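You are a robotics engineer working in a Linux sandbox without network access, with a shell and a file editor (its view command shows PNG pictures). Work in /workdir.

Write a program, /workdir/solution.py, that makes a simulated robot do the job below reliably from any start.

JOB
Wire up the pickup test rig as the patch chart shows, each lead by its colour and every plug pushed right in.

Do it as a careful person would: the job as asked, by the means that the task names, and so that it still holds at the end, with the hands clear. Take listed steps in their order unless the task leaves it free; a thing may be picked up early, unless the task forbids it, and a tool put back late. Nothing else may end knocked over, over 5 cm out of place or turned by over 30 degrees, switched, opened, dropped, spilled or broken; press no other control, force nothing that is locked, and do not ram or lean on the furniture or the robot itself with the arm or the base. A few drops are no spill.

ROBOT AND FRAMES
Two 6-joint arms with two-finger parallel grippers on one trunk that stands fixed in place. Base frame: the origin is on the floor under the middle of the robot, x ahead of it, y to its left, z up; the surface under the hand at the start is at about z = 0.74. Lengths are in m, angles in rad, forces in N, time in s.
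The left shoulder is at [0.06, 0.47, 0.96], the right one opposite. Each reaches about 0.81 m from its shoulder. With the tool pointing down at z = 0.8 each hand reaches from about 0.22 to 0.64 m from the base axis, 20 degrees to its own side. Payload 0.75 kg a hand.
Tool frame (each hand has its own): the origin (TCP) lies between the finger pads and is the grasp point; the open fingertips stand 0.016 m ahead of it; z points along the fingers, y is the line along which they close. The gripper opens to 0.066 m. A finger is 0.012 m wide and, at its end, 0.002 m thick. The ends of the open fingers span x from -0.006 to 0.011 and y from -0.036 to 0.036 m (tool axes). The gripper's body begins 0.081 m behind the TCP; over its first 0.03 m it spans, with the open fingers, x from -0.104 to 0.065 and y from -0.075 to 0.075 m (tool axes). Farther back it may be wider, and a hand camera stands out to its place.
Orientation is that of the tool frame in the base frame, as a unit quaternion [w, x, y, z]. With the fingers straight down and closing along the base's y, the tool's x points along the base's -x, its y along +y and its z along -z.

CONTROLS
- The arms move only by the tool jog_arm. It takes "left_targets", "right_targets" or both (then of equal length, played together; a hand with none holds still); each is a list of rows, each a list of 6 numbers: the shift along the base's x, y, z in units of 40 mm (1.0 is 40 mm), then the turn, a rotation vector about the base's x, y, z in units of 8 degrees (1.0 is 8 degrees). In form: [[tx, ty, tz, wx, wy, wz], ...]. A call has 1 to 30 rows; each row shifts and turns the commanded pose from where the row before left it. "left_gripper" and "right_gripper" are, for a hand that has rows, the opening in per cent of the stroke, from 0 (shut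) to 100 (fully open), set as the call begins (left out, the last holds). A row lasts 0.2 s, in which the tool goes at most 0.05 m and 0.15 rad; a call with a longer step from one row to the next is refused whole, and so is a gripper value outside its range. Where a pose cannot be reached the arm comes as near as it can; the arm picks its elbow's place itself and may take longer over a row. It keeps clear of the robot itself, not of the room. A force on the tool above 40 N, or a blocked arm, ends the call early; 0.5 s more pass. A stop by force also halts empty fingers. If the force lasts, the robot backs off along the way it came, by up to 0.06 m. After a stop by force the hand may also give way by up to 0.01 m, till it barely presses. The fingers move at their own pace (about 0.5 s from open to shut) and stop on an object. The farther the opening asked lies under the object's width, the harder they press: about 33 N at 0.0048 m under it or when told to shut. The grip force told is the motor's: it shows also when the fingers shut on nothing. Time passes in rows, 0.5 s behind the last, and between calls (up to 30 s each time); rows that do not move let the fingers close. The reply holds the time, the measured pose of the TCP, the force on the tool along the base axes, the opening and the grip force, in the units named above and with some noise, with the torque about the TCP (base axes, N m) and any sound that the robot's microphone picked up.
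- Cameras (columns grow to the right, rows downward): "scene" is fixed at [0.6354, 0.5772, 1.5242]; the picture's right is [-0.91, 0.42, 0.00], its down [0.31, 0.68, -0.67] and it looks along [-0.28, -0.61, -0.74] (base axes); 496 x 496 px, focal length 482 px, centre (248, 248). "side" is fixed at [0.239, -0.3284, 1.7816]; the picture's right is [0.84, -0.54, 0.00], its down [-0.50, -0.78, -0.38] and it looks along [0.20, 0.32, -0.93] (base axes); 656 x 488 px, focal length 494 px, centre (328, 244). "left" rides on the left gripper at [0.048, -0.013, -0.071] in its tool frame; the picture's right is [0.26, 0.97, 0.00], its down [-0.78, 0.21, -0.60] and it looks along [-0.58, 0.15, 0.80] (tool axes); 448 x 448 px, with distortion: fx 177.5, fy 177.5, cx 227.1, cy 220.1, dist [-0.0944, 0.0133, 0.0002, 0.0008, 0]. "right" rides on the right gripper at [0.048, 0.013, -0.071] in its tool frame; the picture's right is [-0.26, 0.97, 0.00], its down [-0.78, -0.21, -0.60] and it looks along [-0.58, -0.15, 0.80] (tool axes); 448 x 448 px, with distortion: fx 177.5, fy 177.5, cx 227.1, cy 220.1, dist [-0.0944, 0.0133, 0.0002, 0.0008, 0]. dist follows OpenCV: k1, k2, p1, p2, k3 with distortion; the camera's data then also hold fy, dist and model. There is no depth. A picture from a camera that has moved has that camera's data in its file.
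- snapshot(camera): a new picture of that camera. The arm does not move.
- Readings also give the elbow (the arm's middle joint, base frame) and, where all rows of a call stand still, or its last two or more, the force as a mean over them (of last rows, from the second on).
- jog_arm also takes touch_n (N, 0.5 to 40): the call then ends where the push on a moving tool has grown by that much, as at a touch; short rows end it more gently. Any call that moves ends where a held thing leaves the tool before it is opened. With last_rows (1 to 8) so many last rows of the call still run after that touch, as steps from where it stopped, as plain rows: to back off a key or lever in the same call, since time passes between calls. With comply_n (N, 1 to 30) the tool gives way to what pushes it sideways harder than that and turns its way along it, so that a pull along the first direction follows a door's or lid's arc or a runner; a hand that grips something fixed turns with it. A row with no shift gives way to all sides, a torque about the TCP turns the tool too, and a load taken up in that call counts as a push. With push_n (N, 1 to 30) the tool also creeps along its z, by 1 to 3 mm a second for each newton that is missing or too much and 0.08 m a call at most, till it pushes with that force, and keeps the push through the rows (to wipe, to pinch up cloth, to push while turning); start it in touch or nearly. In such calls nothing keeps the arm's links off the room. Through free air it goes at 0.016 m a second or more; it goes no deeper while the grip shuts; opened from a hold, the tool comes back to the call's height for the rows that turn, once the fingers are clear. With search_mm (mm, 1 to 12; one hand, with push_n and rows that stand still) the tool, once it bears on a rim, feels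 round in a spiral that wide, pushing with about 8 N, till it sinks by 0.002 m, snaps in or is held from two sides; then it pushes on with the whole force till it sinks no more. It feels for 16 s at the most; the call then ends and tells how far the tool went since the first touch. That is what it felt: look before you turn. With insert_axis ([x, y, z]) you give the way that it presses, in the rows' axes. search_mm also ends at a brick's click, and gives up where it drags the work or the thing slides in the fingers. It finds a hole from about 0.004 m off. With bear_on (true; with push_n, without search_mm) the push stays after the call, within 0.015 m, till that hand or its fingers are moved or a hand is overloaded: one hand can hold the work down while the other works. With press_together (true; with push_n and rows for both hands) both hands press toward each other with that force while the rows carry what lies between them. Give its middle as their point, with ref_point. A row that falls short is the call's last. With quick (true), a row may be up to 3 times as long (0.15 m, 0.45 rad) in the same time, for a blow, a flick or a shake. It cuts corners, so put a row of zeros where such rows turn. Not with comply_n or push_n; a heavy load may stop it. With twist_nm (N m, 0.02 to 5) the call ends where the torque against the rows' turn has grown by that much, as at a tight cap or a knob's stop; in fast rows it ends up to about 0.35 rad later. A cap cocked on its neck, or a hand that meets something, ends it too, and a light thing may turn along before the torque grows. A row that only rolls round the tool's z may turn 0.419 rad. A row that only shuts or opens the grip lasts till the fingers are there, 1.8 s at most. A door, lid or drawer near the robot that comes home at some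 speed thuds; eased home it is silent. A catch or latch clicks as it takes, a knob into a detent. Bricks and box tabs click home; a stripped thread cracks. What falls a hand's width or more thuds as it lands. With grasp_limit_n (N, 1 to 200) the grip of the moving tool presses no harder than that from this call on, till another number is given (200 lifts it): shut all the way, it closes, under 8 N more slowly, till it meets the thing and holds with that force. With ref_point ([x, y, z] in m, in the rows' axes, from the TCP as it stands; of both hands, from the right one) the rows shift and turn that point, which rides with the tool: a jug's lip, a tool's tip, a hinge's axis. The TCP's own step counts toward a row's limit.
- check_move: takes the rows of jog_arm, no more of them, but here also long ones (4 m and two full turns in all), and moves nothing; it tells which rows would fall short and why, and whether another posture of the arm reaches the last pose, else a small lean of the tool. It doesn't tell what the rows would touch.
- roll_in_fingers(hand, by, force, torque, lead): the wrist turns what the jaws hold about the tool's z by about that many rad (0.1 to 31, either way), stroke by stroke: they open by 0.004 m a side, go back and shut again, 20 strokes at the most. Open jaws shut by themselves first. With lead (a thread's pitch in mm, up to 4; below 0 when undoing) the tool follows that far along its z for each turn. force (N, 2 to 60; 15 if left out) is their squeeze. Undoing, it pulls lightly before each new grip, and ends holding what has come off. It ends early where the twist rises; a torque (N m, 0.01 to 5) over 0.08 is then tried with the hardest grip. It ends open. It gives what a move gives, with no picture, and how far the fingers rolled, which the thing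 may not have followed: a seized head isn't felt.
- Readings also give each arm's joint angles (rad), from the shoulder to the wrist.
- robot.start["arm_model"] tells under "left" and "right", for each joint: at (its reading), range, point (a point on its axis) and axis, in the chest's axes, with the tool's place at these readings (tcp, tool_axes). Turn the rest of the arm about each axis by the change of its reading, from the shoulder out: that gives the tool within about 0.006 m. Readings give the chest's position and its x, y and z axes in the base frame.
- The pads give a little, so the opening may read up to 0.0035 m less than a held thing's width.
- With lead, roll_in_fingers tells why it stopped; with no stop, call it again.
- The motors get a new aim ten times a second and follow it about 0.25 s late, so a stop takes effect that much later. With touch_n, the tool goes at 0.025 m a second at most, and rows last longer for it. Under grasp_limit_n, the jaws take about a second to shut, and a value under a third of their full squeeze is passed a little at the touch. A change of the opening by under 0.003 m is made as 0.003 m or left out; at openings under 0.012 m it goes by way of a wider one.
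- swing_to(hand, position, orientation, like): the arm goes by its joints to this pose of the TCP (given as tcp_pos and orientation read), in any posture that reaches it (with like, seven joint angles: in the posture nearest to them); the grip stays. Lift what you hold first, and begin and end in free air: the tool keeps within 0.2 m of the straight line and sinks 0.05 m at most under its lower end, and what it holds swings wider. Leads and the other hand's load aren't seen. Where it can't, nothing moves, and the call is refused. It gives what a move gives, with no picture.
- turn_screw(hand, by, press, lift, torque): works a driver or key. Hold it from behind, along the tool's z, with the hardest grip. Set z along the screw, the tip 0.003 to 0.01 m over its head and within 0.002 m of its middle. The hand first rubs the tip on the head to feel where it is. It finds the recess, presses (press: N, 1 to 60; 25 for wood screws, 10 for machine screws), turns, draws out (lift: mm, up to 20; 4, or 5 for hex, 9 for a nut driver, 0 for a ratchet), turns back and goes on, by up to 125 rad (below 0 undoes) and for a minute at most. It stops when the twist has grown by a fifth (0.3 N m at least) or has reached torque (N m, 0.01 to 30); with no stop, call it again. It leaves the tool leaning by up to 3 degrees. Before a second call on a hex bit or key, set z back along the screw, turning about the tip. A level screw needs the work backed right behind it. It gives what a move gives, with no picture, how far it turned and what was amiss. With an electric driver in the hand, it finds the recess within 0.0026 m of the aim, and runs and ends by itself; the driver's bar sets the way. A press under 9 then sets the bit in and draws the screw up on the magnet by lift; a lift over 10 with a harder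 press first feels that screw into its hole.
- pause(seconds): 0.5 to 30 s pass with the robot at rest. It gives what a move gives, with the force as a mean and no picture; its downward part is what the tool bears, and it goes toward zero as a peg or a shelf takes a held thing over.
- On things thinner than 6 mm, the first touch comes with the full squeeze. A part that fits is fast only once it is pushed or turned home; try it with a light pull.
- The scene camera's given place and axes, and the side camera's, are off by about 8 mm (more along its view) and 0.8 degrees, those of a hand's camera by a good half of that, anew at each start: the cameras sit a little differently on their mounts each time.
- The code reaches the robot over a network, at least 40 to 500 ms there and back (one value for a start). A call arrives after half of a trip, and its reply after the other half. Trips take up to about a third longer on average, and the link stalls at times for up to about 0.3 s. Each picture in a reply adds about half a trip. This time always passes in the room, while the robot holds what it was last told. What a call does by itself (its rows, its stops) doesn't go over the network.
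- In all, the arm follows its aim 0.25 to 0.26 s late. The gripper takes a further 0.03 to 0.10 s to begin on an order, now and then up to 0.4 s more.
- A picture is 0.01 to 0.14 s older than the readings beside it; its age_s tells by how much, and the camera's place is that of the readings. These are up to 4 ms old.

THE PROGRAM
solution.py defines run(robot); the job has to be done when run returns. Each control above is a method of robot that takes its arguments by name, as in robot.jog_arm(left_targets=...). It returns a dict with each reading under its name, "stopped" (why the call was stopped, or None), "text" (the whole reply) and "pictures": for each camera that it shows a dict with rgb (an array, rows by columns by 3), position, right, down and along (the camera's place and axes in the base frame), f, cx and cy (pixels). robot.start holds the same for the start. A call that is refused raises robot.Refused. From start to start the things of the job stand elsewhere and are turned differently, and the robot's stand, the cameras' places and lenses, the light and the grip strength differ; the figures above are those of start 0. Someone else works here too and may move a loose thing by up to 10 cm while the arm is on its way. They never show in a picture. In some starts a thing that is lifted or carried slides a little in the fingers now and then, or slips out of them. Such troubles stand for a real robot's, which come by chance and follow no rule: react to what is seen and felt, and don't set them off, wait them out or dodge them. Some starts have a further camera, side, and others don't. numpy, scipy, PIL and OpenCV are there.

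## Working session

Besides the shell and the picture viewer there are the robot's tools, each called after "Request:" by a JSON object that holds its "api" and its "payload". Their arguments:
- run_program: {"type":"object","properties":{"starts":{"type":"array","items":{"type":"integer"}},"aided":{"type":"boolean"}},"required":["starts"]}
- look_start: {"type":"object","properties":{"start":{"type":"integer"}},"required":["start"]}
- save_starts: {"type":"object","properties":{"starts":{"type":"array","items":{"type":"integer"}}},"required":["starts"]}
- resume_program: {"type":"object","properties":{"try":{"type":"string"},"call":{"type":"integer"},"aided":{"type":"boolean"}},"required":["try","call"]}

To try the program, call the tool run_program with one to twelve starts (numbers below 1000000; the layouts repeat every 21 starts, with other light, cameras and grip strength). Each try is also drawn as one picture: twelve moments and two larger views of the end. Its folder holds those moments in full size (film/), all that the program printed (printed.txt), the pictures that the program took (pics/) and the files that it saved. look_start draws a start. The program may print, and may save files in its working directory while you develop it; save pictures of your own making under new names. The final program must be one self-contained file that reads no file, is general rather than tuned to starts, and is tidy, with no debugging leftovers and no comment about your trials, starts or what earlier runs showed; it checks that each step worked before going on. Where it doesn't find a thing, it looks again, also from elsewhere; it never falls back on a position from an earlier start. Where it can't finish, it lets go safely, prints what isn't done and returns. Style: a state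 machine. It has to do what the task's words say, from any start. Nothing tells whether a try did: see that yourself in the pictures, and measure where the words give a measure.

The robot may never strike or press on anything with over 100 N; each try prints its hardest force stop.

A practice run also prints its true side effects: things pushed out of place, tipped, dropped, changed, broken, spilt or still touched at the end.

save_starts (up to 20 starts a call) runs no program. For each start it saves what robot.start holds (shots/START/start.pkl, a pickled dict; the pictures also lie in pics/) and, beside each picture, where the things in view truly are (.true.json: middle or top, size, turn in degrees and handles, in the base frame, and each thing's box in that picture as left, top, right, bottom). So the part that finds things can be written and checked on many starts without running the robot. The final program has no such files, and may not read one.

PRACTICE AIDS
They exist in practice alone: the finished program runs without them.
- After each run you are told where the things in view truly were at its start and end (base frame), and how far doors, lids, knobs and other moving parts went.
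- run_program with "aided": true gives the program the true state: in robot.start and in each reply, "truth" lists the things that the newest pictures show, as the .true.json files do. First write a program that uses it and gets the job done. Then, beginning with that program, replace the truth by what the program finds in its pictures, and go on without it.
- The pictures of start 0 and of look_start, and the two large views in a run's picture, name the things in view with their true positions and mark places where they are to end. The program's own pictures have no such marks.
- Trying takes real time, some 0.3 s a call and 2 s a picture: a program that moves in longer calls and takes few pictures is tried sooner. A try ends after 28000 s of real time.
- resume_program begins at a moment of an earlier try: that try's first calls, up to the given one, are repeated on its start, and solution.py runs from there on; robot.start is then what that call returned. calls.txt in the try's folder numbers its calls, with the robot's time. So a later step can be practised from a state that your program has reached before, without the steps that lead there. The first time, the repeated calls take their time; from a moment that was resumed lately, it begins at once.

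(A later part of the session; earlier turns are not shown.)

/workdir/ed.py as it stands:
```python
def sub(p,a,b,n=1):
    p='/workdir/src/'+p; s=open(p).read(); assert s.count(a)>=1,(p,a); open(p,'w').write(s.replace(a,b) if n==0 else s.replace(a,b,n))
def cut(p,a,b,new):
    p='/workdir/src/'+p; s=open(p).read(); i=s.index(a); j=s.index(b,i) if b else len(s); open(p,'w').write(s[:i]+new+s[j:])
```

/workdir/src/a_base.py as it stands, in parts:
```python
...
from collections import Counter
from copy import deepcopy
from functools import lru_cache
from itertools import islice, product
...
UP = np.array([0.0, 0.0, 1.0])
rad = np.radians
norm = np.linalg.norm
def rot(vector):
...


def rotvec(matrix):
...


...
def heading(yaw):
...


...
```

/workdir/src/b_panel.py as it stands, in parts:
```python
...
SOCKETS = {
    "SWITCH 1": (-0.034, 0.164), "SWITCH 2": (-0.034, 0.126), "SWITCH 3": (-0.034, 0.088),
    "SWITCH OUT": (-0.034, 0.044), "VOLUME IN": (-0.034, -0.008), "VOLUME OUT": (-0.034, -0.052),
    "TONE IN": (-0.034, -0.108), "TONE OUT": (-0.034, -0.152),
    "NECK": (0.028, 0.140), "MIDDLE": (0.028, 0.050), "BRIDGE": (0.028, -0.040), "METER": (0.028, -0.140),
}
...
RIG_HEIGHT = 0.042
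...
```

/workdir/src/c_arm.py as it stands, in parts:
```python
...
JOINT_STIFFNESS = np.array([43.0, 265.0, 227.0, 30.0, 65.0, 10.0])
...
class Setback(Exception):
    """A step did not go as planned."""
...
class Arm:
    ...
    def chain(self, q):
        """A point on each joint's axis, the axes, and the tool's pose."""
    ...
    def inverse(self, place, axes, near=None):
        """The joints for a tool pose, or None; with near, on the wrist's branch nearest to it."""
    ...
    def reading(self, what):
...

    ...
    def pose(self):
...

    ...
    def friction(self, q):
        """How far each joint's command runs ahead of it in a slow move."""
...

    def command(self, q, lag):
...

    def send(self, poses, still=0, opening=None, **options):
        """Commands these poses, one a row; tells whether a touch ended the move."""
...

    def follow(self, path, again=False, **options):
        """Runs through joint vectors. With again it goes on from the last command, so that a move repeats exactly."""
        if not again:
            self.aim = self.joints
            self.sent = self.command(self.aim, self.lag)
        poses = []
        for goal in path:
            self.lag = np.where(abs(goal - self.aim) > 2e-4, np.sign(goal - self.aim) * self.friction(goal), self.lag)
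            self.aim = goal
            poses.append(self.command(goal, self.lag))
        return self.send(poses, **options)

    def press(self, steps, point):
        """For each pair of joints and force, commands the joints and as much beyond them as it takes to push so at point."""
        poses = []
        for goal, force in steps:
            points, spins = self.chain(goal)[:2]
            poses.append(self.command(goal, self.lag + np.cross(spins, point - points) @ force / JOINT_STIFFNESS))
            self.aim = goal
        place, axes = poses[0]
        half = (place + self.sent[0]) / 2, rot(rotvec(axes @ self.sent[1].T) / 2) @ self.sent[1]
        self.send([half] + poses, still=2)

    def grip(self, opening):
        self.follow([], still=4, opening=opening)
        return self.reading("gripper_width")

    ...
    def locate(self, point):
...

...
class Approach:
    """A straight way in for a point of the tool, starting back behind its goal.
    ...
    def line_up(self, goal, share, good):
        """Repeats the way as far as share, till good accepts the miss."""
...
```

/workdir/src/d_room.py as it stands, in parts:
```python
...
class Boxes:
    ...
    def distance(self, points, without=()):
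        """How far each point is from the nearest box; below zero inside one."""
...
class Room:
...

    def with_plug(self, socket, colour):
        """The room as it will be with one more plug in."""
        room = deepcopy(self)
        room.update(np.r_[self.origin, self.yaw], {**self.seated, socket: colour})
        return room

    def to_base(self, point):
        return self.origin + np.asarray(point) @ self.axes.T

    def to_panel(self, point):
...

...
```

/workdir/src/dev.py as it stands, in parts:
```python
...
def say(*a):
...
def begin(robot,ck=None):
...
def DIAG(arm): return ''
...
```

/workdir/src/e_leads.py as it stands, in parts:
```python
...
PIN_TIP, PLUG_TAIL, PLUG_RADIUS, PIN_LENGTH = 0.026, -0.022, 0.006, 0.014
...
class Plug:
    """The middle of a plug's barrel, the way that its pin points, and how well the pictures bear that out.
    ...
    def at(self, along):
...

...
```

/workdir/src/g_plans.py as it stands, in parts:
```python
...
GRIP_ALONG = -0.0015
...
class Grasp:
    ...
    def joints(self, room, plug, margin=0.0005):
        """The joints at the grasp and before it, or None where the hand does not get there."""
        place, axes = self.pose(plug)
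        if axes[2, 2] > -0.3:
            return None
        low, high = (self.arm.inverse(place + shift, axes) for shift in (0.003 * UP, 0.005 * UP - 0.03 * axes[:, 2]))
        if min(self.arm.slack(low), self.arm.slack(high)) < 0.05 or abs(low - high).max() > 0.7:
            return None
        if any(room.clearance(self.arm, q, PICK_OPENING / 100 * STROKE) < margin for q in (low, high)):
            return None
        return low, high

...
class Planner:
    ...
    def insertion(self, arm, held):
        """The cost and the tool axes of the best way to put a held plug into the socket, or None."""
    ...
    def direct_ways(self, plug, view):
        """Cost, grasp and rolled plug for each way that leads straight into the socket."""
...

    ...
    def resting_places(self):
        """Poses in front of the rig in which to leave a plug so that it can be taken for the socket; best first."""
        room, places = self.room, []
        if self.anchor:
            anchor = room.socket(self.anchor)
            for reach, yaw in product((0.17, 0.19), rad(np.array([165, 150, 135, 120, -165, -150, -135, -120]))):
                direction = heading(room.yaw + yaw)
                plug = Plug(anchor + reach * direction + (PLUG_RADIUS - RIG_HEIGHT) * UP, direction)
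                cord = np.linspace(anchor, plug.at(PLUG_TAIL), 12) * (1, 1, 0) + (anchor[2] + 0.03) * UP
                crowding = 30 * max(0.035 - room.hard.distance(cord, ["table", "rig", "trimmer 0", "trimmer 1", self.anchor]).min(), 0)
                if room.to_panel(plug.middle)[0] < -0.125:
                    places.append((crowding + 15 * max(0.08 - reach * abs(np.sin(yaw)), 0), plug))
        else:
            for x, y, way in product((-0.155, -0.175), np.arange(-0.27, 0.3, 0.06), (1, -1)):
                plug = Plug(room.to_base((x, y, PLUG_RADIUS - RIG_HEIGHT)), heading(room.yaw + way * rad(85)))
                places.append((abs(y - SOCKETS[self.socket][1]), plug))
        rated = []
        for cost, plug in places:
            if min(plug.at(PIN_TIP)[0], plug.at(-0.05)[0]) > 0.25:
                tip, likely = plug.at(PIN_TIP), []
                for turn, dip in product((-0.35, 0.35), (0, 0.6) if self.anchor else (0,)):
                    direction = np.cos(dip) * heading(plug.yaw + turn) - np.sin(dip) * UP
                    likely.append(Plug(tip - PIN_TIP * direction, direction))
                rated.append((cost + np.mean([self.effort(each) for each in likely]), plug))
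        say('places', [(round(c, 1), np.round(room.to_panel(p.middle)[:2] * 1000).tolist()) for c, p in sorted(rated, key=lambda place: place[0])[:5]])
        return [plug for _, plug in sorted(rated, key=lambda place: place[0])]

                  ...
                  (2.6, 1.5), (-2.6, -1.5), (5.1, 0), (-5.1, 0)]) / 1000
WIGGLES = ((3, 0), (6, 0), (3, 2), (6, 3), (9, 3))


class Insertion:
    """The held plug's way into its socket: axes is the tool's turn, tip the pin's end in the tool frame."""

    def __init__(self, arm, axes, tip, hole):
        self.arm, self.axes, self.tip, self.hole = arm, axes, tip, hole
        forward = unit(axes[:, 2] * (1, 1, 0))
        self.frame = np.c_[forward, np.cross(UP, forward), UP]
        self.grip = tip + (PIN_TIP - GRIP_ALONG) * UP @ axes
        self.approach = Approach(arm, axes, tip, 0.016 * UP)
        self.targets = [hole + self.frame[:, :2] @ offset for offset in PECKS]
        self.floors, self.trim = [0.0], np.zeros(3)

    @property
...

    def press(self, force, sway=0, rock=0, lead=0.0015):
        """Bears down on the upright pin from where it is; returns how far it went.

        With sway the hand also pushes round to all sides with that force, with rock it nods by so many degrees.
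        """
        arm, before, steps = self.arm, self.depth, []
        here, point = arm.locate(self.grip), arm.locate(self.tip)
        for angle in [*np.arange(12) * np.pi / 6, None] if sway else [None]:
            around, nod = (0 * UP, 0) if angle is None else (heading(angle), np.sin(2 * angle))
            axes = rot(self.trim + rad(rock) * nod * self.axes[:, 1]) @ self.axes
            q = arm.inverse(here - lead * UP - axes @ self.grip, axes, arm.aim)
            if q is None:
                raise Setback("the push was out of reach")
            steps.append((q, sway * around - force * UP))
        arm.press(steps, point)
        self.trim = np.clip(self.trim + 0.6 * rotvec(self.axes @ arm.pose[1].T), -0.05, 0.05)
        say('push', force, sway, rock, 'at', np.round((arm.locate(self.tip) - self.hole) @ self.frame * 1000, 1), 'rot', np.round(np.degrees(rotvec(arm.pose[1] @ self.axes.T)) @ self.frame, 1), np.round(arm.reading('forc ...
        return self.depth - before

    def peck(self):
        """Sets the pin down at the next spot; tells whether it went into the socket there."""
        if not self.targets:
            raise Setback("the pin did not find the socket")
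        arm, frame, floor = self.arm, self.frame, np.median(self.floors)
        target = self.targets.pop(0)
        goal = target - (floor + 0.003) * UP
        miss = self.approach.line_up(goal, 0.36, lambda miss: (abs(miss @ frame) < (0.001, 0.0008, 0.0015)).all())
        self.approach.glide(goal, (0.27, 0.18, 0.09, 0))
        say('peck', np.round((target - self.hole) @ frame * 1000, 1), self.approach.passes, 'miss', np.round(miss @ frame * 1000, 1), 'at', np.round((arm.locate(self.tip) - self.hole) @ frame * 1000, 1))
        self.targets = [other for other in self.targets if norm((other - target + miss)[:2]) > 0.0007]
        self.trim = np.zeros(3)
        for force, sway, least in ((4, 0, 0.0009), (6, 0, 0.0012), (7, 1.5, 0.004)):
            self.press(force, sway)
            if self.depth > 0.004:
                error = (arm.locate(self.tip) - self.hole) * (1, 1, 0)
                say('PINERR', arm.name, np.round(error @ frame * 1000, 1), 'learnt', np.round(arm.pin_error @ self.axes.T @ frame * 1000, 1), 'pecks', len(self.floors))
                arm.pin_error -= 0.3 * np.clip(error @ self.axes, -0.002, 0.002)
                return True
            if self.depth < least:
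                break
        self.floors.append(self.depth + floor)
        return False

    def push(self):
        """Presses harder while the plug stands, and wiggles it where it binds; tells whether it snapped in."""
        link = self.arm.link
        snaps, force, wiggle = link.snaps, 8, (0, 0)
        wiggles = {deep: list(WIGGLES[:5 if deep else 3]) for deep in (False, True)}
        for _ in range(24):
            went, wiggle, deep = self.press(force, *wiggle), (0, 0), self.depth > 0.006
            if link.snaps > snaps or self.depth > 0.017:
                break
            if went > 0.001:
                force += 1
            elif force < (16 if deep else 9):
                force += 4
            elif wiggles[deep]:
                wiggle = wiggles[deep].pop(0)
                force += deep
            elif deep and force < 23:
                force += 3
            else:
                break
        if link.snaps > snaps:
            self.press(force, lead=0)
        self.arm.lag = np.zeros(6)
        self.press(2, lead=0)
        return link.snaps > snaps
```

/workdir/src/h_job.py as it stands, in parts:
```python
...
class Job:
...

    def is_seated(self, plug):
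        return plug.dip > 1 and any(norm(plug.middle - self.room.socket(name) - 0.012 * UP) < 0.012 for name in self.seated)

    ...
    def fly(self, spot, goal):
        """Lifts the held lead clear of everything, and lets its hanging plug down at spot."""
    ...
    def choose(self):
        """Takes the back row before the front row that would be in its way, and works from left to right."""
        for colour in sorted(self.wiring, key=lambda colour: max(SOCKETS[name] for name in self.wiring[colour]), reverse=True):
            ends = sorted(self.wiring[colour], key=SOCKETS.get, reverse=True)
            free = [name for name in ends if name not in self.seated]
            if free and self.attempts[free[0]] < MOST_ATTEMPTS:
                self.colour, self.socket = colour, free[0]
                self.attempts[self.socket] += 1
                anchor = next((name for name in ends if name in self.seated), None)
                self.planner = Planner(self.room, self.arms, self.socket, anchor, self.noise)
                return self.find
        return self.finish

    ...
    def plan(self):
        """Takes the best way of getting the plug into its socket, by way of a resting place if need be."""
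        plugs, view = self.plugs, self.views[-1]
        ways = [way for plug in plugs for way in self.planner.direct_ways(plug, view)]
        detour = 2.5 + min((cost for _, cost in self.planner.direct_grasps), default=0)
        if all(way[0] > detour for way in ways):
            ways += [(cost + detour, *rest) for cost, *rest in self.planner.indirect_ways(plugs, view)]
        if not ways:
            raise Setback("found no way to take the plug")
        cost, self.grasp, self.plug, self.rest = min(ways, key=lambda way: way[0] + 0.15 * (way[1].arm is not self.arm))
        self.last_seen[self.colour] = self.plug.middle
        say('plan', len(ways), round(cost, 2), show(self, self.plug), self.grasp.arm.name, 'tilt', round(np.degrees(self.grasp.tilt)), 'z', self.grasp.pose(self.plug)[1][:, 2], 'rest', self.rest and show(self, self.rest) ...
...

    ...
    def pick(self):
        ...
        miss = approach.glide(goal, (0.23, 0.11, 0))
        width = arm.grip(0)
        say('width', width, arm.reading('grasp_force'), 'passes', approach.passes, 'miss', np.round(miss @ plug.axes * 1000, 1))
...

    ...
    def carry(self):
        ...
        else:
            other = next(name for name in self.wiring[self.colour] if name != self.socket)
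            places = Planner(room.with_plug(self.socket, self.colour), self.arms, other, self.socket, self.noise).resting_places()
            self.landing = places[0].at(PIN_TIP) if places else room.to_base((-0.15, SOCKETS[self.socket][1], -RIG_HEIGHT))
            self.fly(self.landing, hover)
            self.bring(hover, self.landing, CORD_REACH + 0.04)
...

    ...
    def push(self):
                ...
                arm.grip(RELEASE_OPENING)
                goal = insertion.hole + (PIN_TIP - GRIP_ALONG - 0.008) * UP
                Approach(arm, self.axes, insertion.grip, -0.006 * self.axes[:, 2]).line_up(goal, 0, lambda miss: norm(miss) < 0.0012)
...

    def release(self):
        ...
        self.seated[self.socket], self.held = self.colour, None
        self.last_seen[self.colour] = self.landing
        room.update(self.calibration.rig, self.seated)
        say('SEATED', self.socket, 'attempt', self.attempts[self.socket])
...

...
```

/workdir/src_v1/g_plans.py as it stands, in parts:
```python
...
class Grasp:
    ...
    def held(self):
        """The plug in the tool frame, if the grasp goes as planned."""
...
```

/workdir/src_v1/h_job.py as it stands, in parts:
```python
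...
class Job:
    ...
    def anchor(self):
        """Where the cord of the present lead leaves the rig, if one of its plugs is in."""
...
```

```bash
cd /workdir && cp -r src src_025 && cat > p1.py <<'EOF'
from ed import *
cut('c_arm.py','    def press(self, steps, point):','    def grip(self','''    def press(self, path, forces, point):
        """Commands each joint vector of path, and as much beyond it as it takes to push down so hard at point."""
        poses = []
        for before, goal, force in zip([path[0], *path], path, forces):
            points, spins = self.chain(goal)[:2]
            self.head(before, goal)
            poses.append(self.command(goal, self.lag - force * np.cross(spins, point - points) @ UP / JOINT_STIFFNESS))
        self.send(poses, still=2)

''')
cut('c_arm.py','    def follow(self, path','    def press(self','''    def head(self, before, goal):
        """Takes goal as the aim, and lets the command of each joint that has to move run ahead by its friction."""
        self.lag = np.where(abs(goal - before) > 2e-4, np.sign(goal - before) * self.friction(goal), self.lag)
        self.aim = goal

    def follow(self, path, again=False, **options):
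        """Runs through joint vectors. With again it goes on from the last command, so that a move repeats exactly."""
        if not again:
            self.aim = self.joints
            self.sent = self.command(self.aim, self.lag)
        poses = []
        for goal in path:
            self.head(self.aim, goal)
            poses.append(self.command(goal, self.lag))
        return self.send(poses, **options)

''')
cut('g_plans.py','WIGGLES = ','\n\nclass Insertion','''LIGHT_PUSH = 8
PUSHES = ((8, 3, 0), (8, 3, 0), (12, 3, 0), (16, 3, 0), (19, 3, 0), (21, 3, 2), (23, 3, 3), (25, 3, 3))
''')
sub('g_plans.py',"        self.floors, self.trim = [0.0], np.zeros(3)\n","        self.floors, self.force = [0.0], 0.0\n        self.centre, self.trim = None, np.zeros(6)\n")
cut('g_plans.py','    def press(self, force','    def peck(self','''    def press(self, force, twist=0, rock=0, lead=0.0015):
        """Bears down on the pin, twisting it to and fro about its axis and rocking it by so many degrees.

        A light push lets the socket lead the hand sideways; a firm one holds the hand where the last light one began.
        """
        arm, here = self.arm, self.arm.locate(self.grip)
        if force <= LIGHT_PUSH:
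            self.centre, self.trim[:3] = here, 0
        goal, path = np.r_[self.centre[:2], here[2] - lead] + self.trim[:3], [arm.aim]
        for phase in np.arange(13) * np.pi / 6 if twist else (0, 0):
            axes = rot(self.trim[3:] + rad(twist) * np.sin(phase) * UP + rad(rock) * np.sin(2 * phase) * self.axes[:, 1]) @ self.axes
            path.append(arm.inverse(goal - axes @ self.grip, axes, path[-1]))
            if path[-1] is None:
                raise Setback("the push was out of reach")
        arm.press(path[1:], np.interp(range(len(path) - 1), (-1, 3 if twist else 1), (self.force, force)), arm.locate(self.tip))
        error = np.r_[(self.centre - arm.locate(self.grip)) * (1, 1, 0), rotvec(self.axes @ arm.pose[1].T) * (1, 1, 0)]
        self.force, self.trim = force, np.clip(self.trim + 0.5 * error, -MOST_TRIM, MOST_TRIM)
        say('push', force, twist, rock, 'at', np.round((arm.locate(self.grip) - self.hole) @ self.frame * 1000 - (0, 0, 27.5), 1), 'rot', np.round(np.degrees(rotvec(arm.pose[1] @ self.axes.T)) @ self.frame, 1), np.round(arm.reading('force') @ self.frame), arm.link.snaps, DIAG(arm))

    def ease(self):
        """Takes the load off where the hand stands."""
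        self.arm.lag, self.trim = np.zeros(6), np.zeros(6)
        self.arm.press([self.arm.joints] * 3, (self.force * 0.6, self.force * 0.3, 1), self.arm.locate(self.tip))
        self.force = 0

''')
sub('g_plans.py','LIGHT_PUSH = 8\n','LIGHT_PUSH, MOST_TRIM = 8, np.repeat([0.002, 0.03], 3)\n')
sub('g_plans.py','''        self.trim = np.zeros(3)
        for force, sway, least in ((4, 0, 0.0009), (6, 0, 0.0012), (7, 1.5, 0.004)):
            self.press(force, sway)
''','''        self.force, self.trim = 0, np.zeros(6)
        for force, twist, least in ((4, 0, 0.0009), (5, 2, 0.002), (7, 3, 0.004)):
            self.press(force, twist)
''')
cut('g_plans.py','    def push(self):',None,'''    def push(self):
        """Twists the plug in under a growing push; tells whether it snapped home."""
        link = self.arm.link
        snaps = link.snaps
        for force, twist, rock in PUSHES:
            self.press(force, twist, rock)
            if link.snaps > snaps or self.depth > 0.018 or self.depth < 0.006 < force / 2500:
                break
        self.ease()
        return link.snaps > snaps

''')
sub('g_plans.py','''        low, high = (self.arm.inverse(place + shift, axes) for shift in (0.003 * UP, 0.005 * UP - 0.03 * axes[:, 2]))''',
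'''        shifts = 0.001 * UP - 0.0025 * plug.axes[:, 2], 0.005 * UP - 0.03 * axes[:, 2]
        low, high = (self.arm.inverse(place + shift, axes) for shift in shifts)''')
cut('g_plans.py','            for reach, yaw in product((0.17','        else:','''            for reach, yaw in product((0.15, 0.18), rad(np.array([180, 165, 150, 135, -165, -150, -135]))):
                direction = heading(room.yaw + yaw)
                plug = Plug(anchor + reach * direction + (PLUG_RADIUS - RIG_HEIGHT) * UP, direction)
                cord = np.linspace(anchor, plug.at(PLUG_TAIL), 12) * (1, 1, 0) + (anchor[2] + 0.03) * UP
                crowding = 30 * max(0.035 - room.hard.distance(cord, ["table", "rig", "trimmer 0", "trimmer 1", self.anchor]).min(), 0)
                x, y, _ = room.to_panel(plug.middle)
                if x < -0.125 and abs(y) < 0.14:
                    places.append((crowding + 15 * max(0.06 - reach * abs(np.sin(yaw)), 0), plug))
''')
sub('h_job.py','''        """Takes the back row before the front row that would be in its way, and works from left to right."""''','''        """Takes the leads of the back row first, from left to right, and of each lead the front socket first."""''')
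sub('h_job.py','ends = sorted(self.wiring[colour], key=SOCKETS.get, reverse=True)','ends = sorted(self.wiring[colour], key=lambda name: (SOCKETS[name][0], -SOCKETS[name][1]))')
sub('h_job.py','''        ways = [way for plug in plugs for way in self.planner.direct_ways(plug, view)]
''','''        ways = [(cost + self.side_cost(plug), *rest) for plug in plugs for cost, *rest in self.planner.direct_ways(plug, view)]
''')
sub('h_job.py','''    def is_seated(self''','''    def side_cost(self, plug):
        """A lead's loose end springs to the side that it lay on; that should be the side of the socket it is meant for."""
        other = next(name for name in self.wiring[self.colour] if name != self.socket)
        wanted = np.sign(SOCKETS[other][1] - SOCKETS[self.socket][1])
        sides = [wanted * (each.middle - plug.middle) @ plug.axes[:, 1] for each in self.plugs if each is not plug]
        return 1.5 * (bool(sides) and other not in self.seated and sides[0] < 0)

    def is_seated(self''')
cut('h_job.py','''            other = next(name for name in self.wiring[self.colour] if name != self.socket)
            places''','            self.fly(self.landing','''            self.landing = room.to_base((-0.16, np.clip(SOCKETS[self.socket][1], -0.1, 0.1), -RIG_HEIGHT))
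''')
sub('h_job.py','''        self.last_seen[self.colour] = self.landing
''','''        self.last_seen[self.colour] = room.to_base((-0.11, np.clip(SOCKETS[self.socket][1], -0.1, 0.1), -RIG_HEIGHT))
''')
cut('h_job.py','''                goal = insertion.hole + (PIN_TIP''','''                arm.grip(0)''','''                goal = np.r_[insertion.centre[:2], insertion.hole[2] + PIN_TIP - GRIP_ALONG - 0.008]
                insertion.grip, insertion.tip = (point - 0.004 * insertion.frame[:, 0] @ self.axes for point in (self.held.at(GRIP_ALONG) + arm.pin_error, self.tip))
                Approach(arm, self.axes, insertion.grip, -0.006 * self.axes[:, 2]).line_up(goal, 0, lambda miss: norm(miss) < 0.0012)
''')
cut('d_room.py','    def with_plug','    def to_base','')
sub('a_base.py','from copy import deepcopy\n','')
EOF
python3 p1.py && cat > e.py <<'EOF'
LIMIT=1300
MOST_ATTEMPTS=3
def run(robot): begin(robot)
EOF
./mk.sh e.py && python3 -c "import solution"
```

```text
(no output)
```

Request:
{"api": "run_program", "payload": {"starts": [0,1,2,3,4,5,8,9,10,11,13,14]}}

```text
start 0: the program ran to its end; ended at 681 s after 294 calls; force stops 2, the hardest at 40 N; side effects: blue patch a is still touched; picture: runs/026_start0/film.png
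truly, at the start (base frame, m): red patch lead middle [0.343, 0.244, 0.743]; red plug middle [0.291, 0.176, 0.746], turned 67.0 degrees; red plug middle [0.328, 0.16, 0.746], turned 66.0 degrees; white patch lead middle [0.425, -0.431, 0.743]; white plug middle [0.394, -0.352, 0.746], turned 98.0 degrees; white plug middle [0.433, -0.346, 0.746], turned 98.0 degrees; blue patch lead middle [0.405, 0.277, 0.743]; blue plug middle [0.372, 0.197, 0.746], turned 82.0 degrees; blue plug middle [0.412, 0.191, 0.746], turned 81.0 degrees; green patch lead middle [0.535, -0.442, 0.743]; green plug middle [0.503, -0.363, 0.746], turned 98.0 degrees; green plug middle [0.543, -0.356, 0.746], turned 99.0 degrees; yellow patch lead middle [0.567, 0.285, 0.743]; yellow plug middle [0.56, 0.2, 0.746], turned 99.0 degrees; yellow plug middle [0.6, 0.206, 0.746], turned 98.0 degrees; purple patch lead middle [0.674, -0.419, 0.743]
truly, at the end (base frame, m): red patch lead middle [0.444, 0.105, 0.858]; red plug middle [0.4, 0.076, 0.792], turned 19.0 degrees; red plug middle [0.466, 0.069, 0.793], turned 125.0 degrees; white patch lead middle [0.419, 0.052, 0.806]; white plug middle [0.336, 0.006, 0.758], turned -70.0 degrees; white plug middle [0.41, 0.039, 0.796], turned -91.0 degrees; blue patch lead middle [0.382, 0.041, 0.814]; blue plug middle [0.42, 0.002, 0.796], turned 43.0 degrees; blue plug middle [0.305, -0.012, 0.751], turned 161.0 degrees; green patch lead middle [0.535, -0.442, 0.743]; green plug middle [0.503, -0.363, 0.746], turned 98.0 degrees; green plug middle [0.543, -0.356, 0.746], turned 99.0 degrees; yellow patch lead middle [0.567, 0.285, 0.743]; yellow plug middle [0.56, 0.2, 0.746], turned 99.0 degrees; yellow plug middle [0.6, 0.206, 0.746], turned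 98.0 degrees; purple patch lead middle [0.674, -0.419, 0.743]

start 1: the program ran to its end; ended at 619 s after 300 calls; force stops 3, the hardest at 40 N; side effects: blue patch a is still touched; picture: runs/026_start1/film.png
truly, at the start (base frame, m): red patch lead middle [0.421, 0.286, 0.743]; red plug middle [0.423, 0.2, 0.746], turned 106.0 degrees; red plug middle [0.461, 0.211, 0.746], turned 105.0 degrees; white patch lead middle [0.354, -0.271, 0.743]; white plug middle [0.301, -0.205, 0.746], turned 116.0 degrees; white plug middle [0.337, -0.188, 0.746], turned 116.0 degrees; blue patch lead middle [0.515, 0.325, 0.743]; blue plug middle [0.496, 0.241, 0.746], turned 92.0 degrees; blue plug middle [0.536, 0.241, 0.746], turned 91.0 degrees; green patch lead middle [0.482, -0.402, 0.743]; green plug middle [0.489, -0.316, 0.746], turned 72.0 degrees; green plug middle [0.527, -0.329, 0.746], turned 73.0 degrees; yellow patch lead middle [0.643, 0.283, 0.743]; yellow plug middle [0.584, 0.22, 0.746], turned 60.0 degrees; yellow plug middle [0.619, 0.201, 0.746], turned 60.0 degrees; purple patch lead middle [0.664, -0.421, 0.743]
truly, at the end (base frame, m): red patch lead middle [0.531, 0.103, 0.817]; red plug middle [0.472, 0.09, 0.792], turned 4.0 degrees; red plug middle [0.534, 0.066, 0.793], turned -30.0 degrees; white patch lead middle [0.481, 0.059, 0.805]; white plug middle [0.384, 0.03, 0.762], turned -79.0 degrees; white plug middle [0.472, 0.052, 0.796], turned -105.0 degrees; blue patch lead middle [0.38, 0.098, 1.054]; blue plug middle [0.365, 0.056, 1.095], turned 28.0 degrees; blue plug middle [0.399, 0.107, 0.915], turned -151.0 degrees; green patch lead middle [0.482, -0.402, 0.743]; green plug middle [0.489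, -0.316, 0.746], turned 72.0 degrees; green plug middle [0.527, -0.329, 0.746], turned 73.0 degrees; yellow patch lead middle [0.643, 0.283, 0.743]; yellow plug middle [0.584, 0.22, 0.746], turned 60.0 degrees; yellow plug middle [0.619, 0.201, 0.746], turned 60.0 degrees; purple patch lead middle [0.664, -0.421, 0.743]

start 2: the program ran to its end; ended at 654 s after 322 calls; force stops 2, the hardest at 40 N; side effects: purple patch a is still touched; picture: runs/026_start2/film.png
truly, at the start (base frame, m): red patch lead middle [0.452, 0.317, 0.743]; red plug middle [0.445, 0.232, 0.746], turned 100.0 degrees; red plug middle [0.485, 0.238, 0.746], turned 99.0 degrees; white patch lead middle [0.421, -0.42, 0.743]; white plug middle [0.402, -0.337, 0.746], turned 89.0 degrees; white plug middle [0.442, -0.338, 0.746], turned 89.0 degrees; blue patch lead middle [0.541, 0.275, 0.743]; blue plug middle [0.555, 0.19, 0.746], turned 113.0 degrees; blue plug middle [0.592, 0.206, 0.746], turned 113.0 degrees; green patch lead middle [0.577, -0.419, 0.744]; green plug middle [0.544, -0.344, 0.746], turned -169.0 degrees; green plug middle [0.561, -0.336, 0.746], turned -159.0 degrees; yellow patch lead middle [0.681, 0.306, 0.743]; yellow plug middle [0.65, 0.226, 0.746], turned 82.0 degrees; yellow plug middle [0.689, 0.22, 0.746], turned 81.0 degrees; purple patch lead middle [0.621, -0.435, 0.743]
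truly, at the end (base frame, m): red patch lead middle [0.502, 0.105, 0.816]; red plug middle [0.448, 0.077, 0.792], turned 20.0 degrees; red plug middle [0.515, 0.071, 0.792], turned -11.0 degrees; white patch lead middle [0.473, 0.031, 0.807]; white plug middle [0.385, -0.008, 0.759], turned -91.0 degrees; white plug middle [0.458, 0.04, 0.799], turned -98.0 degrees; blue patch lead middle [0.313, 0.08, 0.755]; blue plug middle [0.339, 0.012, 0.746], turned 165.0 degrees; blue plug middle [0.398, 0.111, 0.746], turned -82.0 degrees; green patch lead middle [0.575, -0.42, 0.743]; green plug middle [0.545, -0.344, 0.746], turned 167.0 degrees; green plug middle [0.563, -0.337, 0.746], turned 130.0 degrees; yellow patch lead middle [0.681, 0.306, 0.743]; yellow plug middle [0.65, 0.226, 0.746], turned 82.0 degrees; yellow plug middle [0.689, 0.22, 0.746], turned 81.0 degrees; purple patch lead middle [0.526, -0.241, 0.804]

start 3: the program ran to its end; ended at 664 s after 316 calls; force stops 0; side effects: none; picture: runs/026_start3/film.png
truly, at the start (base frame, m): red patch lead middle [0.448, 0.299, 0.743]; red plug middle [0.389, 0.233, 0.746], turned 157.0 degrees; red plug middle [0.429, 0.219, 0.746], turned 123.0 degrees; white patch lead middle [0.306, -0.362, 0.743]; white plug middle [0.329, -0.28, 0.746], turned 61.0 degrees; white plug middle [0.364, -0.299, 0.746], turned 62.0 degrees; blue patch lead middle [0.538, 0.267, 0.747]; blue plug middle [0.487, 0.204, 0.746], turned -141.0 degrees; blue plug middle [0.512, 0.191, 0.747], turned 81.0 degrees; green patch lead middle [0.501, -0.413, 0.743]; green plug middle [0.508, -0.328, 0.746], turned 72.0 degrees; green plug middle [0.546, -0.34, 0.746], turned 72.0 degrees; yellow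 patch lead middle [0.551, 0.32, 0.743]; yellow plug middle [0.56, 0.234, 0.746], turned 19.0 degrees; yellow plug middle [0.597, 0.247, 0.746], turned 109.0 degrees; purple patch lead middle [0.71, -0.406, 0.743]
truly, at the end (base frame, m): red patch lead middle [0.535, 0.104, 0.807]; red plug middle [0.469, 0.099, 0.792], turned 5.0 degrees; red plug middle [0.52, 0.055, 0.79], turned 65.0 degrees; white patch lead middle [0.462, 0.023, 0.809]; white plug middle [0.42, 0.101, 0.788], turned 169.0 degrees; white plug middle [0.47, 0.061, 0.8], turned 169.0 degrees; blue patch lead middle [0.535, -0.005, 0.835]; blue plug middle [0.469, 0.023, 0.792], turned 9.0 degrees; blue plug middle [0.549, -0.081, 0.79], turned -79.0 degrees; green patch lead middle [0.501, -0.413, 0.743]; green plug middle [0.508, -0.328, 0.746], turned 72.0 degrees; green plug middle [0.546, -0.34, 0.746], turned 72.0 degrees; yellow patch lead middle [0.551, 0.32, 0.743]; yellow plug middle [0.56, 0.234, 0.746], turned 31.0 degrees; yellow plug middle [0.597, 0.247, 0.746], turned 109.0 degrees; purple patch lead middle [0.71, -0.406, 0.743]

start 4: the program ran to its end; ended at 686 s after 329 calls; force stops 0; side effects: purple patch a is still touched; picture: runs/026_start4/film.png
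truly, at the start (base frame, m): red patch lead middle [0.3, 0.239, 0.743]; red plug middle [0.3, 0.153, 0.746], turned 104.0 degrees; red plug middle [0.339, 0.163, 0.746], turned 104.0 degrees; white patch lead middle [0.367, -0.307, 0.743]; white plug middle [0.299, -0.254, 0.746], turned 129.0 degrees; white plug middle [0.33, -0.229, 0.746], turned 129.0 degrees; blue patch lead middle [0.505, 0.273, 0.743]; blue plug middle [0.508, 0.187, 0.746], turned 105.0 degrees; blue plug middle [0.546, 0.198, 0.746], turned 105.0 degrees; green plug middle [0.506, -0.335, 0.746], turned 85.0 degrees; green plug middle [0.546, -0.338, 0.746], turned 86.0 degrees; yellow patch lead middle [0.701, 0.264, 0.743]; yellow plug middle [0.666, 0.186, 0.746], turned 79.0 degrees; yellow plug middle [0.705, 0.178, 0.746], turned 79.0 degrees; purple patch lead middle [0.603, -0.403, 0.743]; purple plug middle [0.583, -0.32, 0.746], turned 90.0 degrees
truly, at the end (base frame, m): red patch lead middle [0.513, 0.086, 0.815]; red plug middle [0.484, 0.099, 0.792], turned -4.0 degrees; red plug middle [0.543, 0.069, 0.792], turned 58.0 degrees; white patch lead middle [0.484, 0.055, 0.802]; white plug middle [0.385, 0.043, 0.757], turned -124.0 degrees; white plug middle [0.479, 0.061, 0.794], turned -149.0 degrees; blue patch lead middle [0.428, 0.035, 0.793]; blue plug middle [0.475, 0.024, 0.792], turned 10.0 degrees; blue plug middle [0.337, -0.041, 0.747], turned -139.0 degrees; green patch lead middle [0.519, -0.419, 0.743]; green plug middle [0.506, -0.335, 0.746], turned 85.0 degrees; green plug middle [0.546, -0.338, 0.746], turned 86.0 degrees; yellow patch lead middle [0.701, 0.264, 0.743]; yellow plug middle [0.666, 0.186, 0.746], turned 79.0 degrees; yellow plug middle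 [0.705, 0.178, 0.746], turned 79.0 degrees; purple patch lead middle [0.456, -0.186, 0.814]

start 5: the program ran to its end; ended at 676 s after 283 calls; force stops 0; side effects: white patch a is still touched; picture: runs/026_start5/film.png
truly, at the start (base frame, m): red patch lead middle [0.319, 0.24, 0.743]; red plug middle [0.34, 0.156, 0.746], turned 118.0 degrees; red plug middle [0.375, 0.175, 0.746], turned 117.0 degrees; white patch lead middle [0.335, -0.333, 0.743]; white plug middle [0.309, -0.252, 0.746], turned 94.0 degrees; white plug middle [0.349, -0.249, 0.746], turned 95.0 degrees; blue patch lead middle [0.509, 0.272, 0.743]; blue plug middle [0.491, 0.188, 0.746], turned 92.0 degrees; blue plug middle [0.531, 0.189, 0.746], turned 92.0 degrees; green patch lead middle [0.493, -0.447, 0.743]; green plug middle [0.508, -0.363, 0.746], turned 67.0 degrees; green plug middle [0.545, -0.379, 0.746], turned 67.0 degrees; yellow patch lead middle [0.622, 0.244, 0.743]; yellow plug middle [0.589, 0.165, 0.746], turned 80.0 degrees; yellow plug middle [0.628, 0.158, 0.746], turned 80.0 degrees; purple patch lead middle [0.584, -0.432, 0.743]
truly, at the end (base frame, m): red patch lead middle [0.503, 0.057, 0.807]; red plug middle [0.468, 0.062, 0.792], turned 3.0 degrees; red plug middle [0.537, 0.039, 0.79], turned 126.0 degrees; white patch lead middle [0.47, 0.039, 0.816]; white plug middle [0.468, 0.025, 0.805], turned -93.0 degrees; white plug middle [0.386, 0.01, 0.757], turned -117.0 degrees; blue patch lead middle [0.509, 0.272, 0.743]; blue plug middle [0.491, 0.188, 0.746], turned 92.0 degrees; blue plug middle [0.531, 0.189, 0.746], turned 92.0 degrees; green patch lead middle [0.493, -0.447, 0.743]; green plug middle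 [0.545, -0.379, 0.746], turned 67.0 degrees; yellow patch lead middle [0.622, 0.244, 0.743]; yellow plug middle [0.589, 0.165, 0.746], turned 80.0 degrees; yellow plug middle [0.628, 0.158, 0.746], turned 80.0 degrees; purple patch lead middle [0.584, -0.432, 0.743]; purple plug middle [0.6, -0.348, 0.746], turned 66.0 degrees

start 8: the program ran to its end; ended at 646 s after 303 calls; force stops 0; side effects: blue patch b is still touched; picture: runs/026_start8/film.png
truly, at the start (base frame, m): red patch lead middle [0.423, 0.331, 0.743]; red plug middle [0.405, 0.247, 0.746], turned 92.0 degrees; red plug middle [0.445, 0.248, 0.746], turned 92.0 degrees; white patch lead middle [0.348, -0.408, 0.743]; white plug middle [0.353, -0.323, 0.746], turned 74.0 degrees; white plug middle [0.391, -0.334, 0.746], turned 74.0 degrees; blue patch lead middle [0.534, 0.315, 0.743]; blue plug middle [0.49, 0.241, 0.746], turned 73.0 degrees; blue plug middle [0.528, 0.229, 0.746], turned 72.0 degrees; green patch lead middle [0.51, -0.434, 0.743]; green plug middle [0.494, -0.35, 0.746], turned 87.0 degrees; green plug middle [0.534, -0.352, 0.746], turned 87.0 degrees; yellow patch lead middle [0.634, 0.303, 0.743]; yellow plug middle [0.589, 0.23, 0.746], turned 71.0 degrees; yellow plug middle [0.627, 0.217, 0.746], turned 71.0 degrees; purple patch lead middle [0.642, -0.38, 0.743]
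truly, at the end (base frame, m): red patch lead middle [0.54, 0.129, 0.839]; red plug middle [0.484, 0.115, 0.792], turned 0.0 degrees; red plug middle [0.54, 0.079, 0.792], turned 70.0 degrees; white patch lead middle [0.482, 0.044, 0.804]; white plug middle [0.393, 0.067, 0.757], turned -155.0 degrees; white plug middle [0.476, 0.078, 0.792], turned -150.0 degrees; blue patch lead middle [0.364, 0.287, 0.76]; blue plug middle [0.345, 0.196, 0.749], turned 52.0 degrees; blue plug middle [0.473, 0.266, 0.783], turned 60.0 degrees; green patch lead middle [0.51, -0.434, 0.743]; green plug middle [0.494, -0.35, 0.746], turned 87.0 degrees; green plug middle [0.534, -0.352, 0.746], turned 87.0 degrees; yellow patch lead middle [0.634, 0.303, 0.743]; yellow plug middle [0.589, 0.23, 0.746], turned 71.0 degrees; yellow plug middle [0.627, 0.217, 0.746], turned 71.0 degrees; purple patch lead middle [0.642, -0.38, 0.743]

start 9: the program ran to its end; ended at 670 s after 277 calls; force stops 1, the hardest at 40 N; side effects: white patch a is still touched; picture: runs/026_start9/film.png
truly, at the start (base frame, m): red patch lead middle [0.408, 0.204, 0.743]; red plug middle [0.352, 0.139, 0.746], turned 63.0 degrees; red plug middle [0.388, 0.121, 0.746], turned 63.0 degrees; white patch lead middle [0.353, -0.371, 0.743]; white plug middle [0.311, -0.296, 0.746], turned 105.0 degrees; white plug middle [0.35, -0.285, 0.746], turned 106.0 degrees; blue patch lead middle [0.489, 0.268, 0.743]; blue plug middle [0.504, 0.183, 0.746], turned 114.0 degrees; blue plug middle [0.541, 0.199, 0.746], turned 114.0 degrees; green patch lead middle [0.542, -0.415, 0.743]; green plug middle [0.492, -0.346, 0.746], turned 112.0 degrees; green plug middle [0.529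, -0.33, 0.746], turned 113.0 degrees; yellow patch lead middle [0.587, 0.274, 0.743]; yellow plug middle [0.604, 0.19, 0.746], turned 114.0 degrees; yellow plug middle [0.64, 0.206, 0.746], turned 114.0 degrees; purple patch lead middle [0.611, -0.416, 0.743]
truly, at the end (base frame, m): red patch lead middle [0.552, 0.106, 0.812]; red plug middle [0.495, 0.093, 0.792], turned 11.0 degrees; red plug middle [0.558, 0.072, 0.792], turned -26.0 degrees; white patch lead middle [0.494, 0.083, 0.844]; white plug middle [0.496, 0.054, 0.798], turned -162.0 degrees; white plug middle [0.531, 0.062, 0.794], turned -42.0 degrees; blue patch lead middle [0.489, 0.268, 0.743]; blue plug middle [0.504, 0.183, 0.746], turned 114.0 degrees; blue plug middle [0.541, 0.199, 0.746], turned 114.0 degrees; green patch lead middle [0.542, -0.415, 0.743]; yellow patch lead middle [0.587, 0.274, 0.743]; yellow plug middle [0.604, 0.19, 0.746], turned 114.0 degrees; yellow plug middle [0.64, 0.206, 0.746], turned 114.0 degrees; purple patch lead middle [0.611, -0.416, 0.743]; purple plug middle [0.637, -0.334, 0.746], turned 86.0 degrees; pickup test rig middle [0.539, -0.069, 0.768], turned -86.0 degrees

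start 10: the program ran to its end; ended at 599 s after 283 calls; force stops 0; side effects: none; picture: runs/026_start10/film.png
truly, at the start (base frame, m): red patch lead middle [0.439, 0.3, 0.743]; red plug middle [0.401, 0.223, 0.746], turned 78.0 degrees; red plug middle [0.44, 0.214, 0.746], turned 77.0 degrees; white patch lead middle [0.362, -0.368, 0.743]; white plug middle [0.331, -0.288, 0.746], turned 98.0 degrees; white plug middle [0.371, -0.283, 0.746], turned 98.0 degrees; blue patch lead middle [0.502, 0.285, 0.743]; blue plug middle [0.487, 0.201, 0.746], turned 94.0 degrees; blue plug middle [0.527, 0.203, 0.746], turned 94.0 degrees; green patch lead middle [0.51, -0.446, 0.743]; green plug middle [0.51, -0.36, 0.746], turned 77.0 degrees; green plug middle [0.549, -0.369, 0.746], turned 77.0 degrees; yellow patch lead middle [0.691, 0.281, 0.743]; yellow plug middle [0.627, 0.223, 0.746], turned 55.0 degrees; yellow plug middle [0.66, 0.2, 0.746], turned 55.0 degrees; purple patch lead middle [0.578, -0.385, 0.743]
truly, at the end (base frame, m): red patch lead middle [0.545, 0.109, 0.812]; red plug middle [0.489, 0.111, 0.792], turned 3.0 degrees; red plug middle [0.551, 0.086, 0.792], turned -63.0 degrees; white patch lead middle [0.514, 0.003, 0.822]; white plug middle [0.447, -0.094, 0.791], turned -60.0 degrees; white plug middle [0.489, 0.072, 0.799], turned -135.0 degrees; blue patch lead middle [0.497, 0.035, 0.802]; blue plug middle [0.488, 0.035, 0.793], turned 0.0 degrees; blue plug middle [0.4, 0.047, 0.759], turned 34.0 degrees; green patch lead middle [0.51, -0.446, 0.743]; green plug middle [0.51, -0.36, 0.746], turned 77.0 degrees; green plug middle [0.549, -0.369, 0.746], turned 77.0 degrees; yellow patch lead middle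 [0.691, 0.281, 0.743]; yellow plug middle [0.627, 0.223, 0.746], turned 55.0 degrees; yellow plug middle [0.66, 0.2, 0.746], turned 55.0 degrees; purple patch lead middle [0.578, -0.385, 0.743]

start 11: the program ran to its end; ended at 680 s after 298 calls; force stops 2, the hardest at 40 N; side effects: blue patch a is still touched; picture: runs/026_start11/film.png
truly, at the start (base frame, m): red patch lead middle [0.364, 0.297, 0.743]; red plug middle [0.337, 0.215, 0.746], turned 86.0 degrees; red plug middle [0.377, 0.212, 0.746], turned 85.0 degrees; white patch lead middle [0.369, -0.388, 0.743]; white plug middle [0.379, -0.303, 0.746], turned 70.0 degrees; white plug middle [0.416, -0.317, 0.746], turned 71.0 degrees; blue patch lead middle [0.53, 0.321, 0.743]; blue plug middle [0.485, 0.248, 0.746], turned 72.0 degrees; blue plug middle [0.522, 0.235, 0.746], turned 72.0 degrees; green patch lead middle [0.495, -0.45, 0.743]; green plug middle [0.486, -0.365, 0.746], turned 83.0 degrees; green plug middle [0.525, -0.37, 0.746], turned 83.0 degrees; yellow patch lead middle [0.673, 0.256, 0.743]; yellow plug middle [0.685, 0.171, 0.746], turned 111.0 degrees; yellow plug middle [0.722, 0.185, 0.746], turned 111.0 degrees; purple patch lead middle [0.595, -0.418, 0.743]
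truly, at the end (base frame, m): red patch lead middle [0.428, 0.069, 0.788]; red plug middle [0.351, 0.049, 0.746], turned 22.0 degrees; red plug middle [0.479, 0.109, 0.792], turned 21.0 degrees; white patch lead middle [0.495, 0.044, 0.804]; white plug middle [0.401, 0.03, 0.757], turned -122.0 degrees; white plug middle [0.48, 0.071, 0.795], turned -109.0 degrees; blue patch lead middle [0.49, 0.041, 0.806]; blue plug middle [0.503, 0.046, 0.806], turned -1.0 degrees; blue plug middle [0.378, 0.037, 0.756], turned 104.0 degrees; green patch lead middle [0.495, -0.45, 0.743]; green plug middle [0.486, -0.365, 0.746], turned 83.0 degrees; green plug middle [0.525, -0.37, 0.746], turned 83.0 degrees; yellow patch lead middle [0.673, 0.256, 0.743]; yellow plug middle [0.685, 0.171, 0.746], turned 111.0 degrees; yellow plug middle [0.722, 0.185, 0.746], turned 111.0 degrees; purple patch lead middle [0.595, -0.418, 0.743]

start 13: the program ran to its end; ended at 727 s after 282 calls; force stops 0; side effects: white patch is still touched; picture: runs/026_start13/film.png
truly, at the start (base frame, m): red patch lead middle [0.298, 0.243, 0.743]; red plug middle [0.296, 0.157, 0.746], turned 103.0 degrees; red plug middle [0.335, 0.166, 0.746], turned 102.0 degrees; white patch lead middle [0.42, -0.395, 0.743]; white plug middle [0.426, -0.309, 0.746], turned 73.0 degrees; white plug middle [0.464, -0.321, 0.746], turned 73.0 degrees; blue patch lead middle [0.522, 0.296, 0.743]; blue plug middle [0.511, 0.211, 0.746], turned 97.0 degrees; blue plug middle [0.551, 0.215, 0.746], turned 97.0 degrees; green patch lead middle [0.538, -0.431, 0.743]; green plug middle [0.508, -0.351, 0.746], turned 97.0 degrees; green plug middle [0.548, -0.346, 0.746], turned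 98.0 degrees; yellow patch lead middle [0.631, 0.298, 0.743]; yellow plug middle [0.603, 0.217, 0.746], turned 84.0 degrees; yellow plug middle [0.642, 0.213, 0.746], turned 84.0 degrees; purple patch lead middle [0.664, -0.407, 0.743]
truly, at the end (base frame, m): red patch lead middle [0.555, 0.115, 0.815]; red plug middle [0.497, 0.108, 0.792], turned 2.0 degrees; red plug middle [0.556, 0.078, 0.792], turned -29.0 degrees; white patch lead middle [0.505, 0.056, 0.803]; white plug middle [0.408, 0.05, 0.76], turned -122.0 degrees; white plug middle [0.493, 0.07, 0.792], turned -103.0 degrees; blue patch lead middle [0.492, 0.068, 0.81]; blue plug middle [0.489, 0.033, 0.792], turned 10.0 degrees; blue plug middle [0.41, 0.032, 0.757], turned 126.0 degrees; green patch lead middle [0.538, -0.431, 0.743]; green plug middle [0.508, -0.351, 0.746], turned 31.0 degrees; green plug middle [0.548, -0.346, 0.746], turned 98.0 degrees; yellow patch lead middle [0.631, 0.298, 0.743]; yellow plug middle [0.603, 0.217, 0.746], turned 84.0 degrees; yellow plug middle [0.642, 0.213, 0.746], turned 84.0 degrees; purple patch lead middle [0.664, -0.407, 0.743]

start 14: the program ran to its end; ended at 726 s after 311 calls; force stops 0; side effects: white patch a is still touched; picture: runs/026_start14/film.png
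truly, at the start (base frame, m): red patch lead middle [0.328, 0.175, 0.743]; red plug middle [0.311, 0.091, 0.746], turned 93.0 degrees; red plug middle [0.351, 0.093, 0.746], turned 92.0 degrees; white patch lead middle [0.392, -0.491, 0.743]; white plug middle [0.405, -0.407, 0.746], turned 67.0 degrees; white plug middle [0.442, -0.422, 0.746], turned 68.0 degrees; blue patch lead middle [0.546, 0.208, 0.743]; blue plug middle [0.494, 0.14, 0.746], turned 66.0 degrees; blue plug middle [0.53, 0.124, 0.746], turned 66.0 degrees; green patch lead middle [0.541, -0.521, 0.743]; green plug middle [0.513, -0.44, 0.746], turned 95.0 degrees; green plug middle [0.553, -0.436, 0.746], turned 96.0 degrees; yellow patch lead middle [0.64, 0.211, 0.743]; yellow plug middle [0.591, 0.14, 0.746], turned 69.0 degrees; yellow plug middle [0.629, 0.125, 0.746], turned 68.0 degrees; purple patch lead middle [0.631, -0.522, 0.743]
truly, at the end (base frame, m): red patch lead middle [0.555, 0.037, 0.788]; red plug middle [0.476, 0.014, 0.793], turned -13.0 degrees; red plug middle [0.624, -0.019, 0.746], turned 163.0 degrees; white patch lead middle [0.479, -0.034, 0.804]; white plug middle [0.38, -0.038, 0.757], turned -114.0 degrees; white plug middle [0.472, -0.024, 0.792], turned -133.0 degrees; blue patch lead middle [0.546, 0.208, 0.743]; blue plug middle [0.494, 0.14, 0.746], turned 66.0 degrees; blue plug middle [0.53, 0.124, 0.746], turned 66.0 degrees; green patch lead middle [0.541, -0.521, 0.743]; green plug middle [0.513, -0.44, 0.746], turned 95.0 degrees; green plug middle [0.553, -0.436, 0.746], turned 96.0 degrees; yellow patch lead middle [0.64, 0.211, 0.743]; yellow plug middle [0.591, 0.14, 0.746], turned 69.0 degrees; yellow plug middle [0.629, 0.125, 0.746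], turned 68.0 degrees; purple patch lead middle [0.631, -0.522, 0.743]
```

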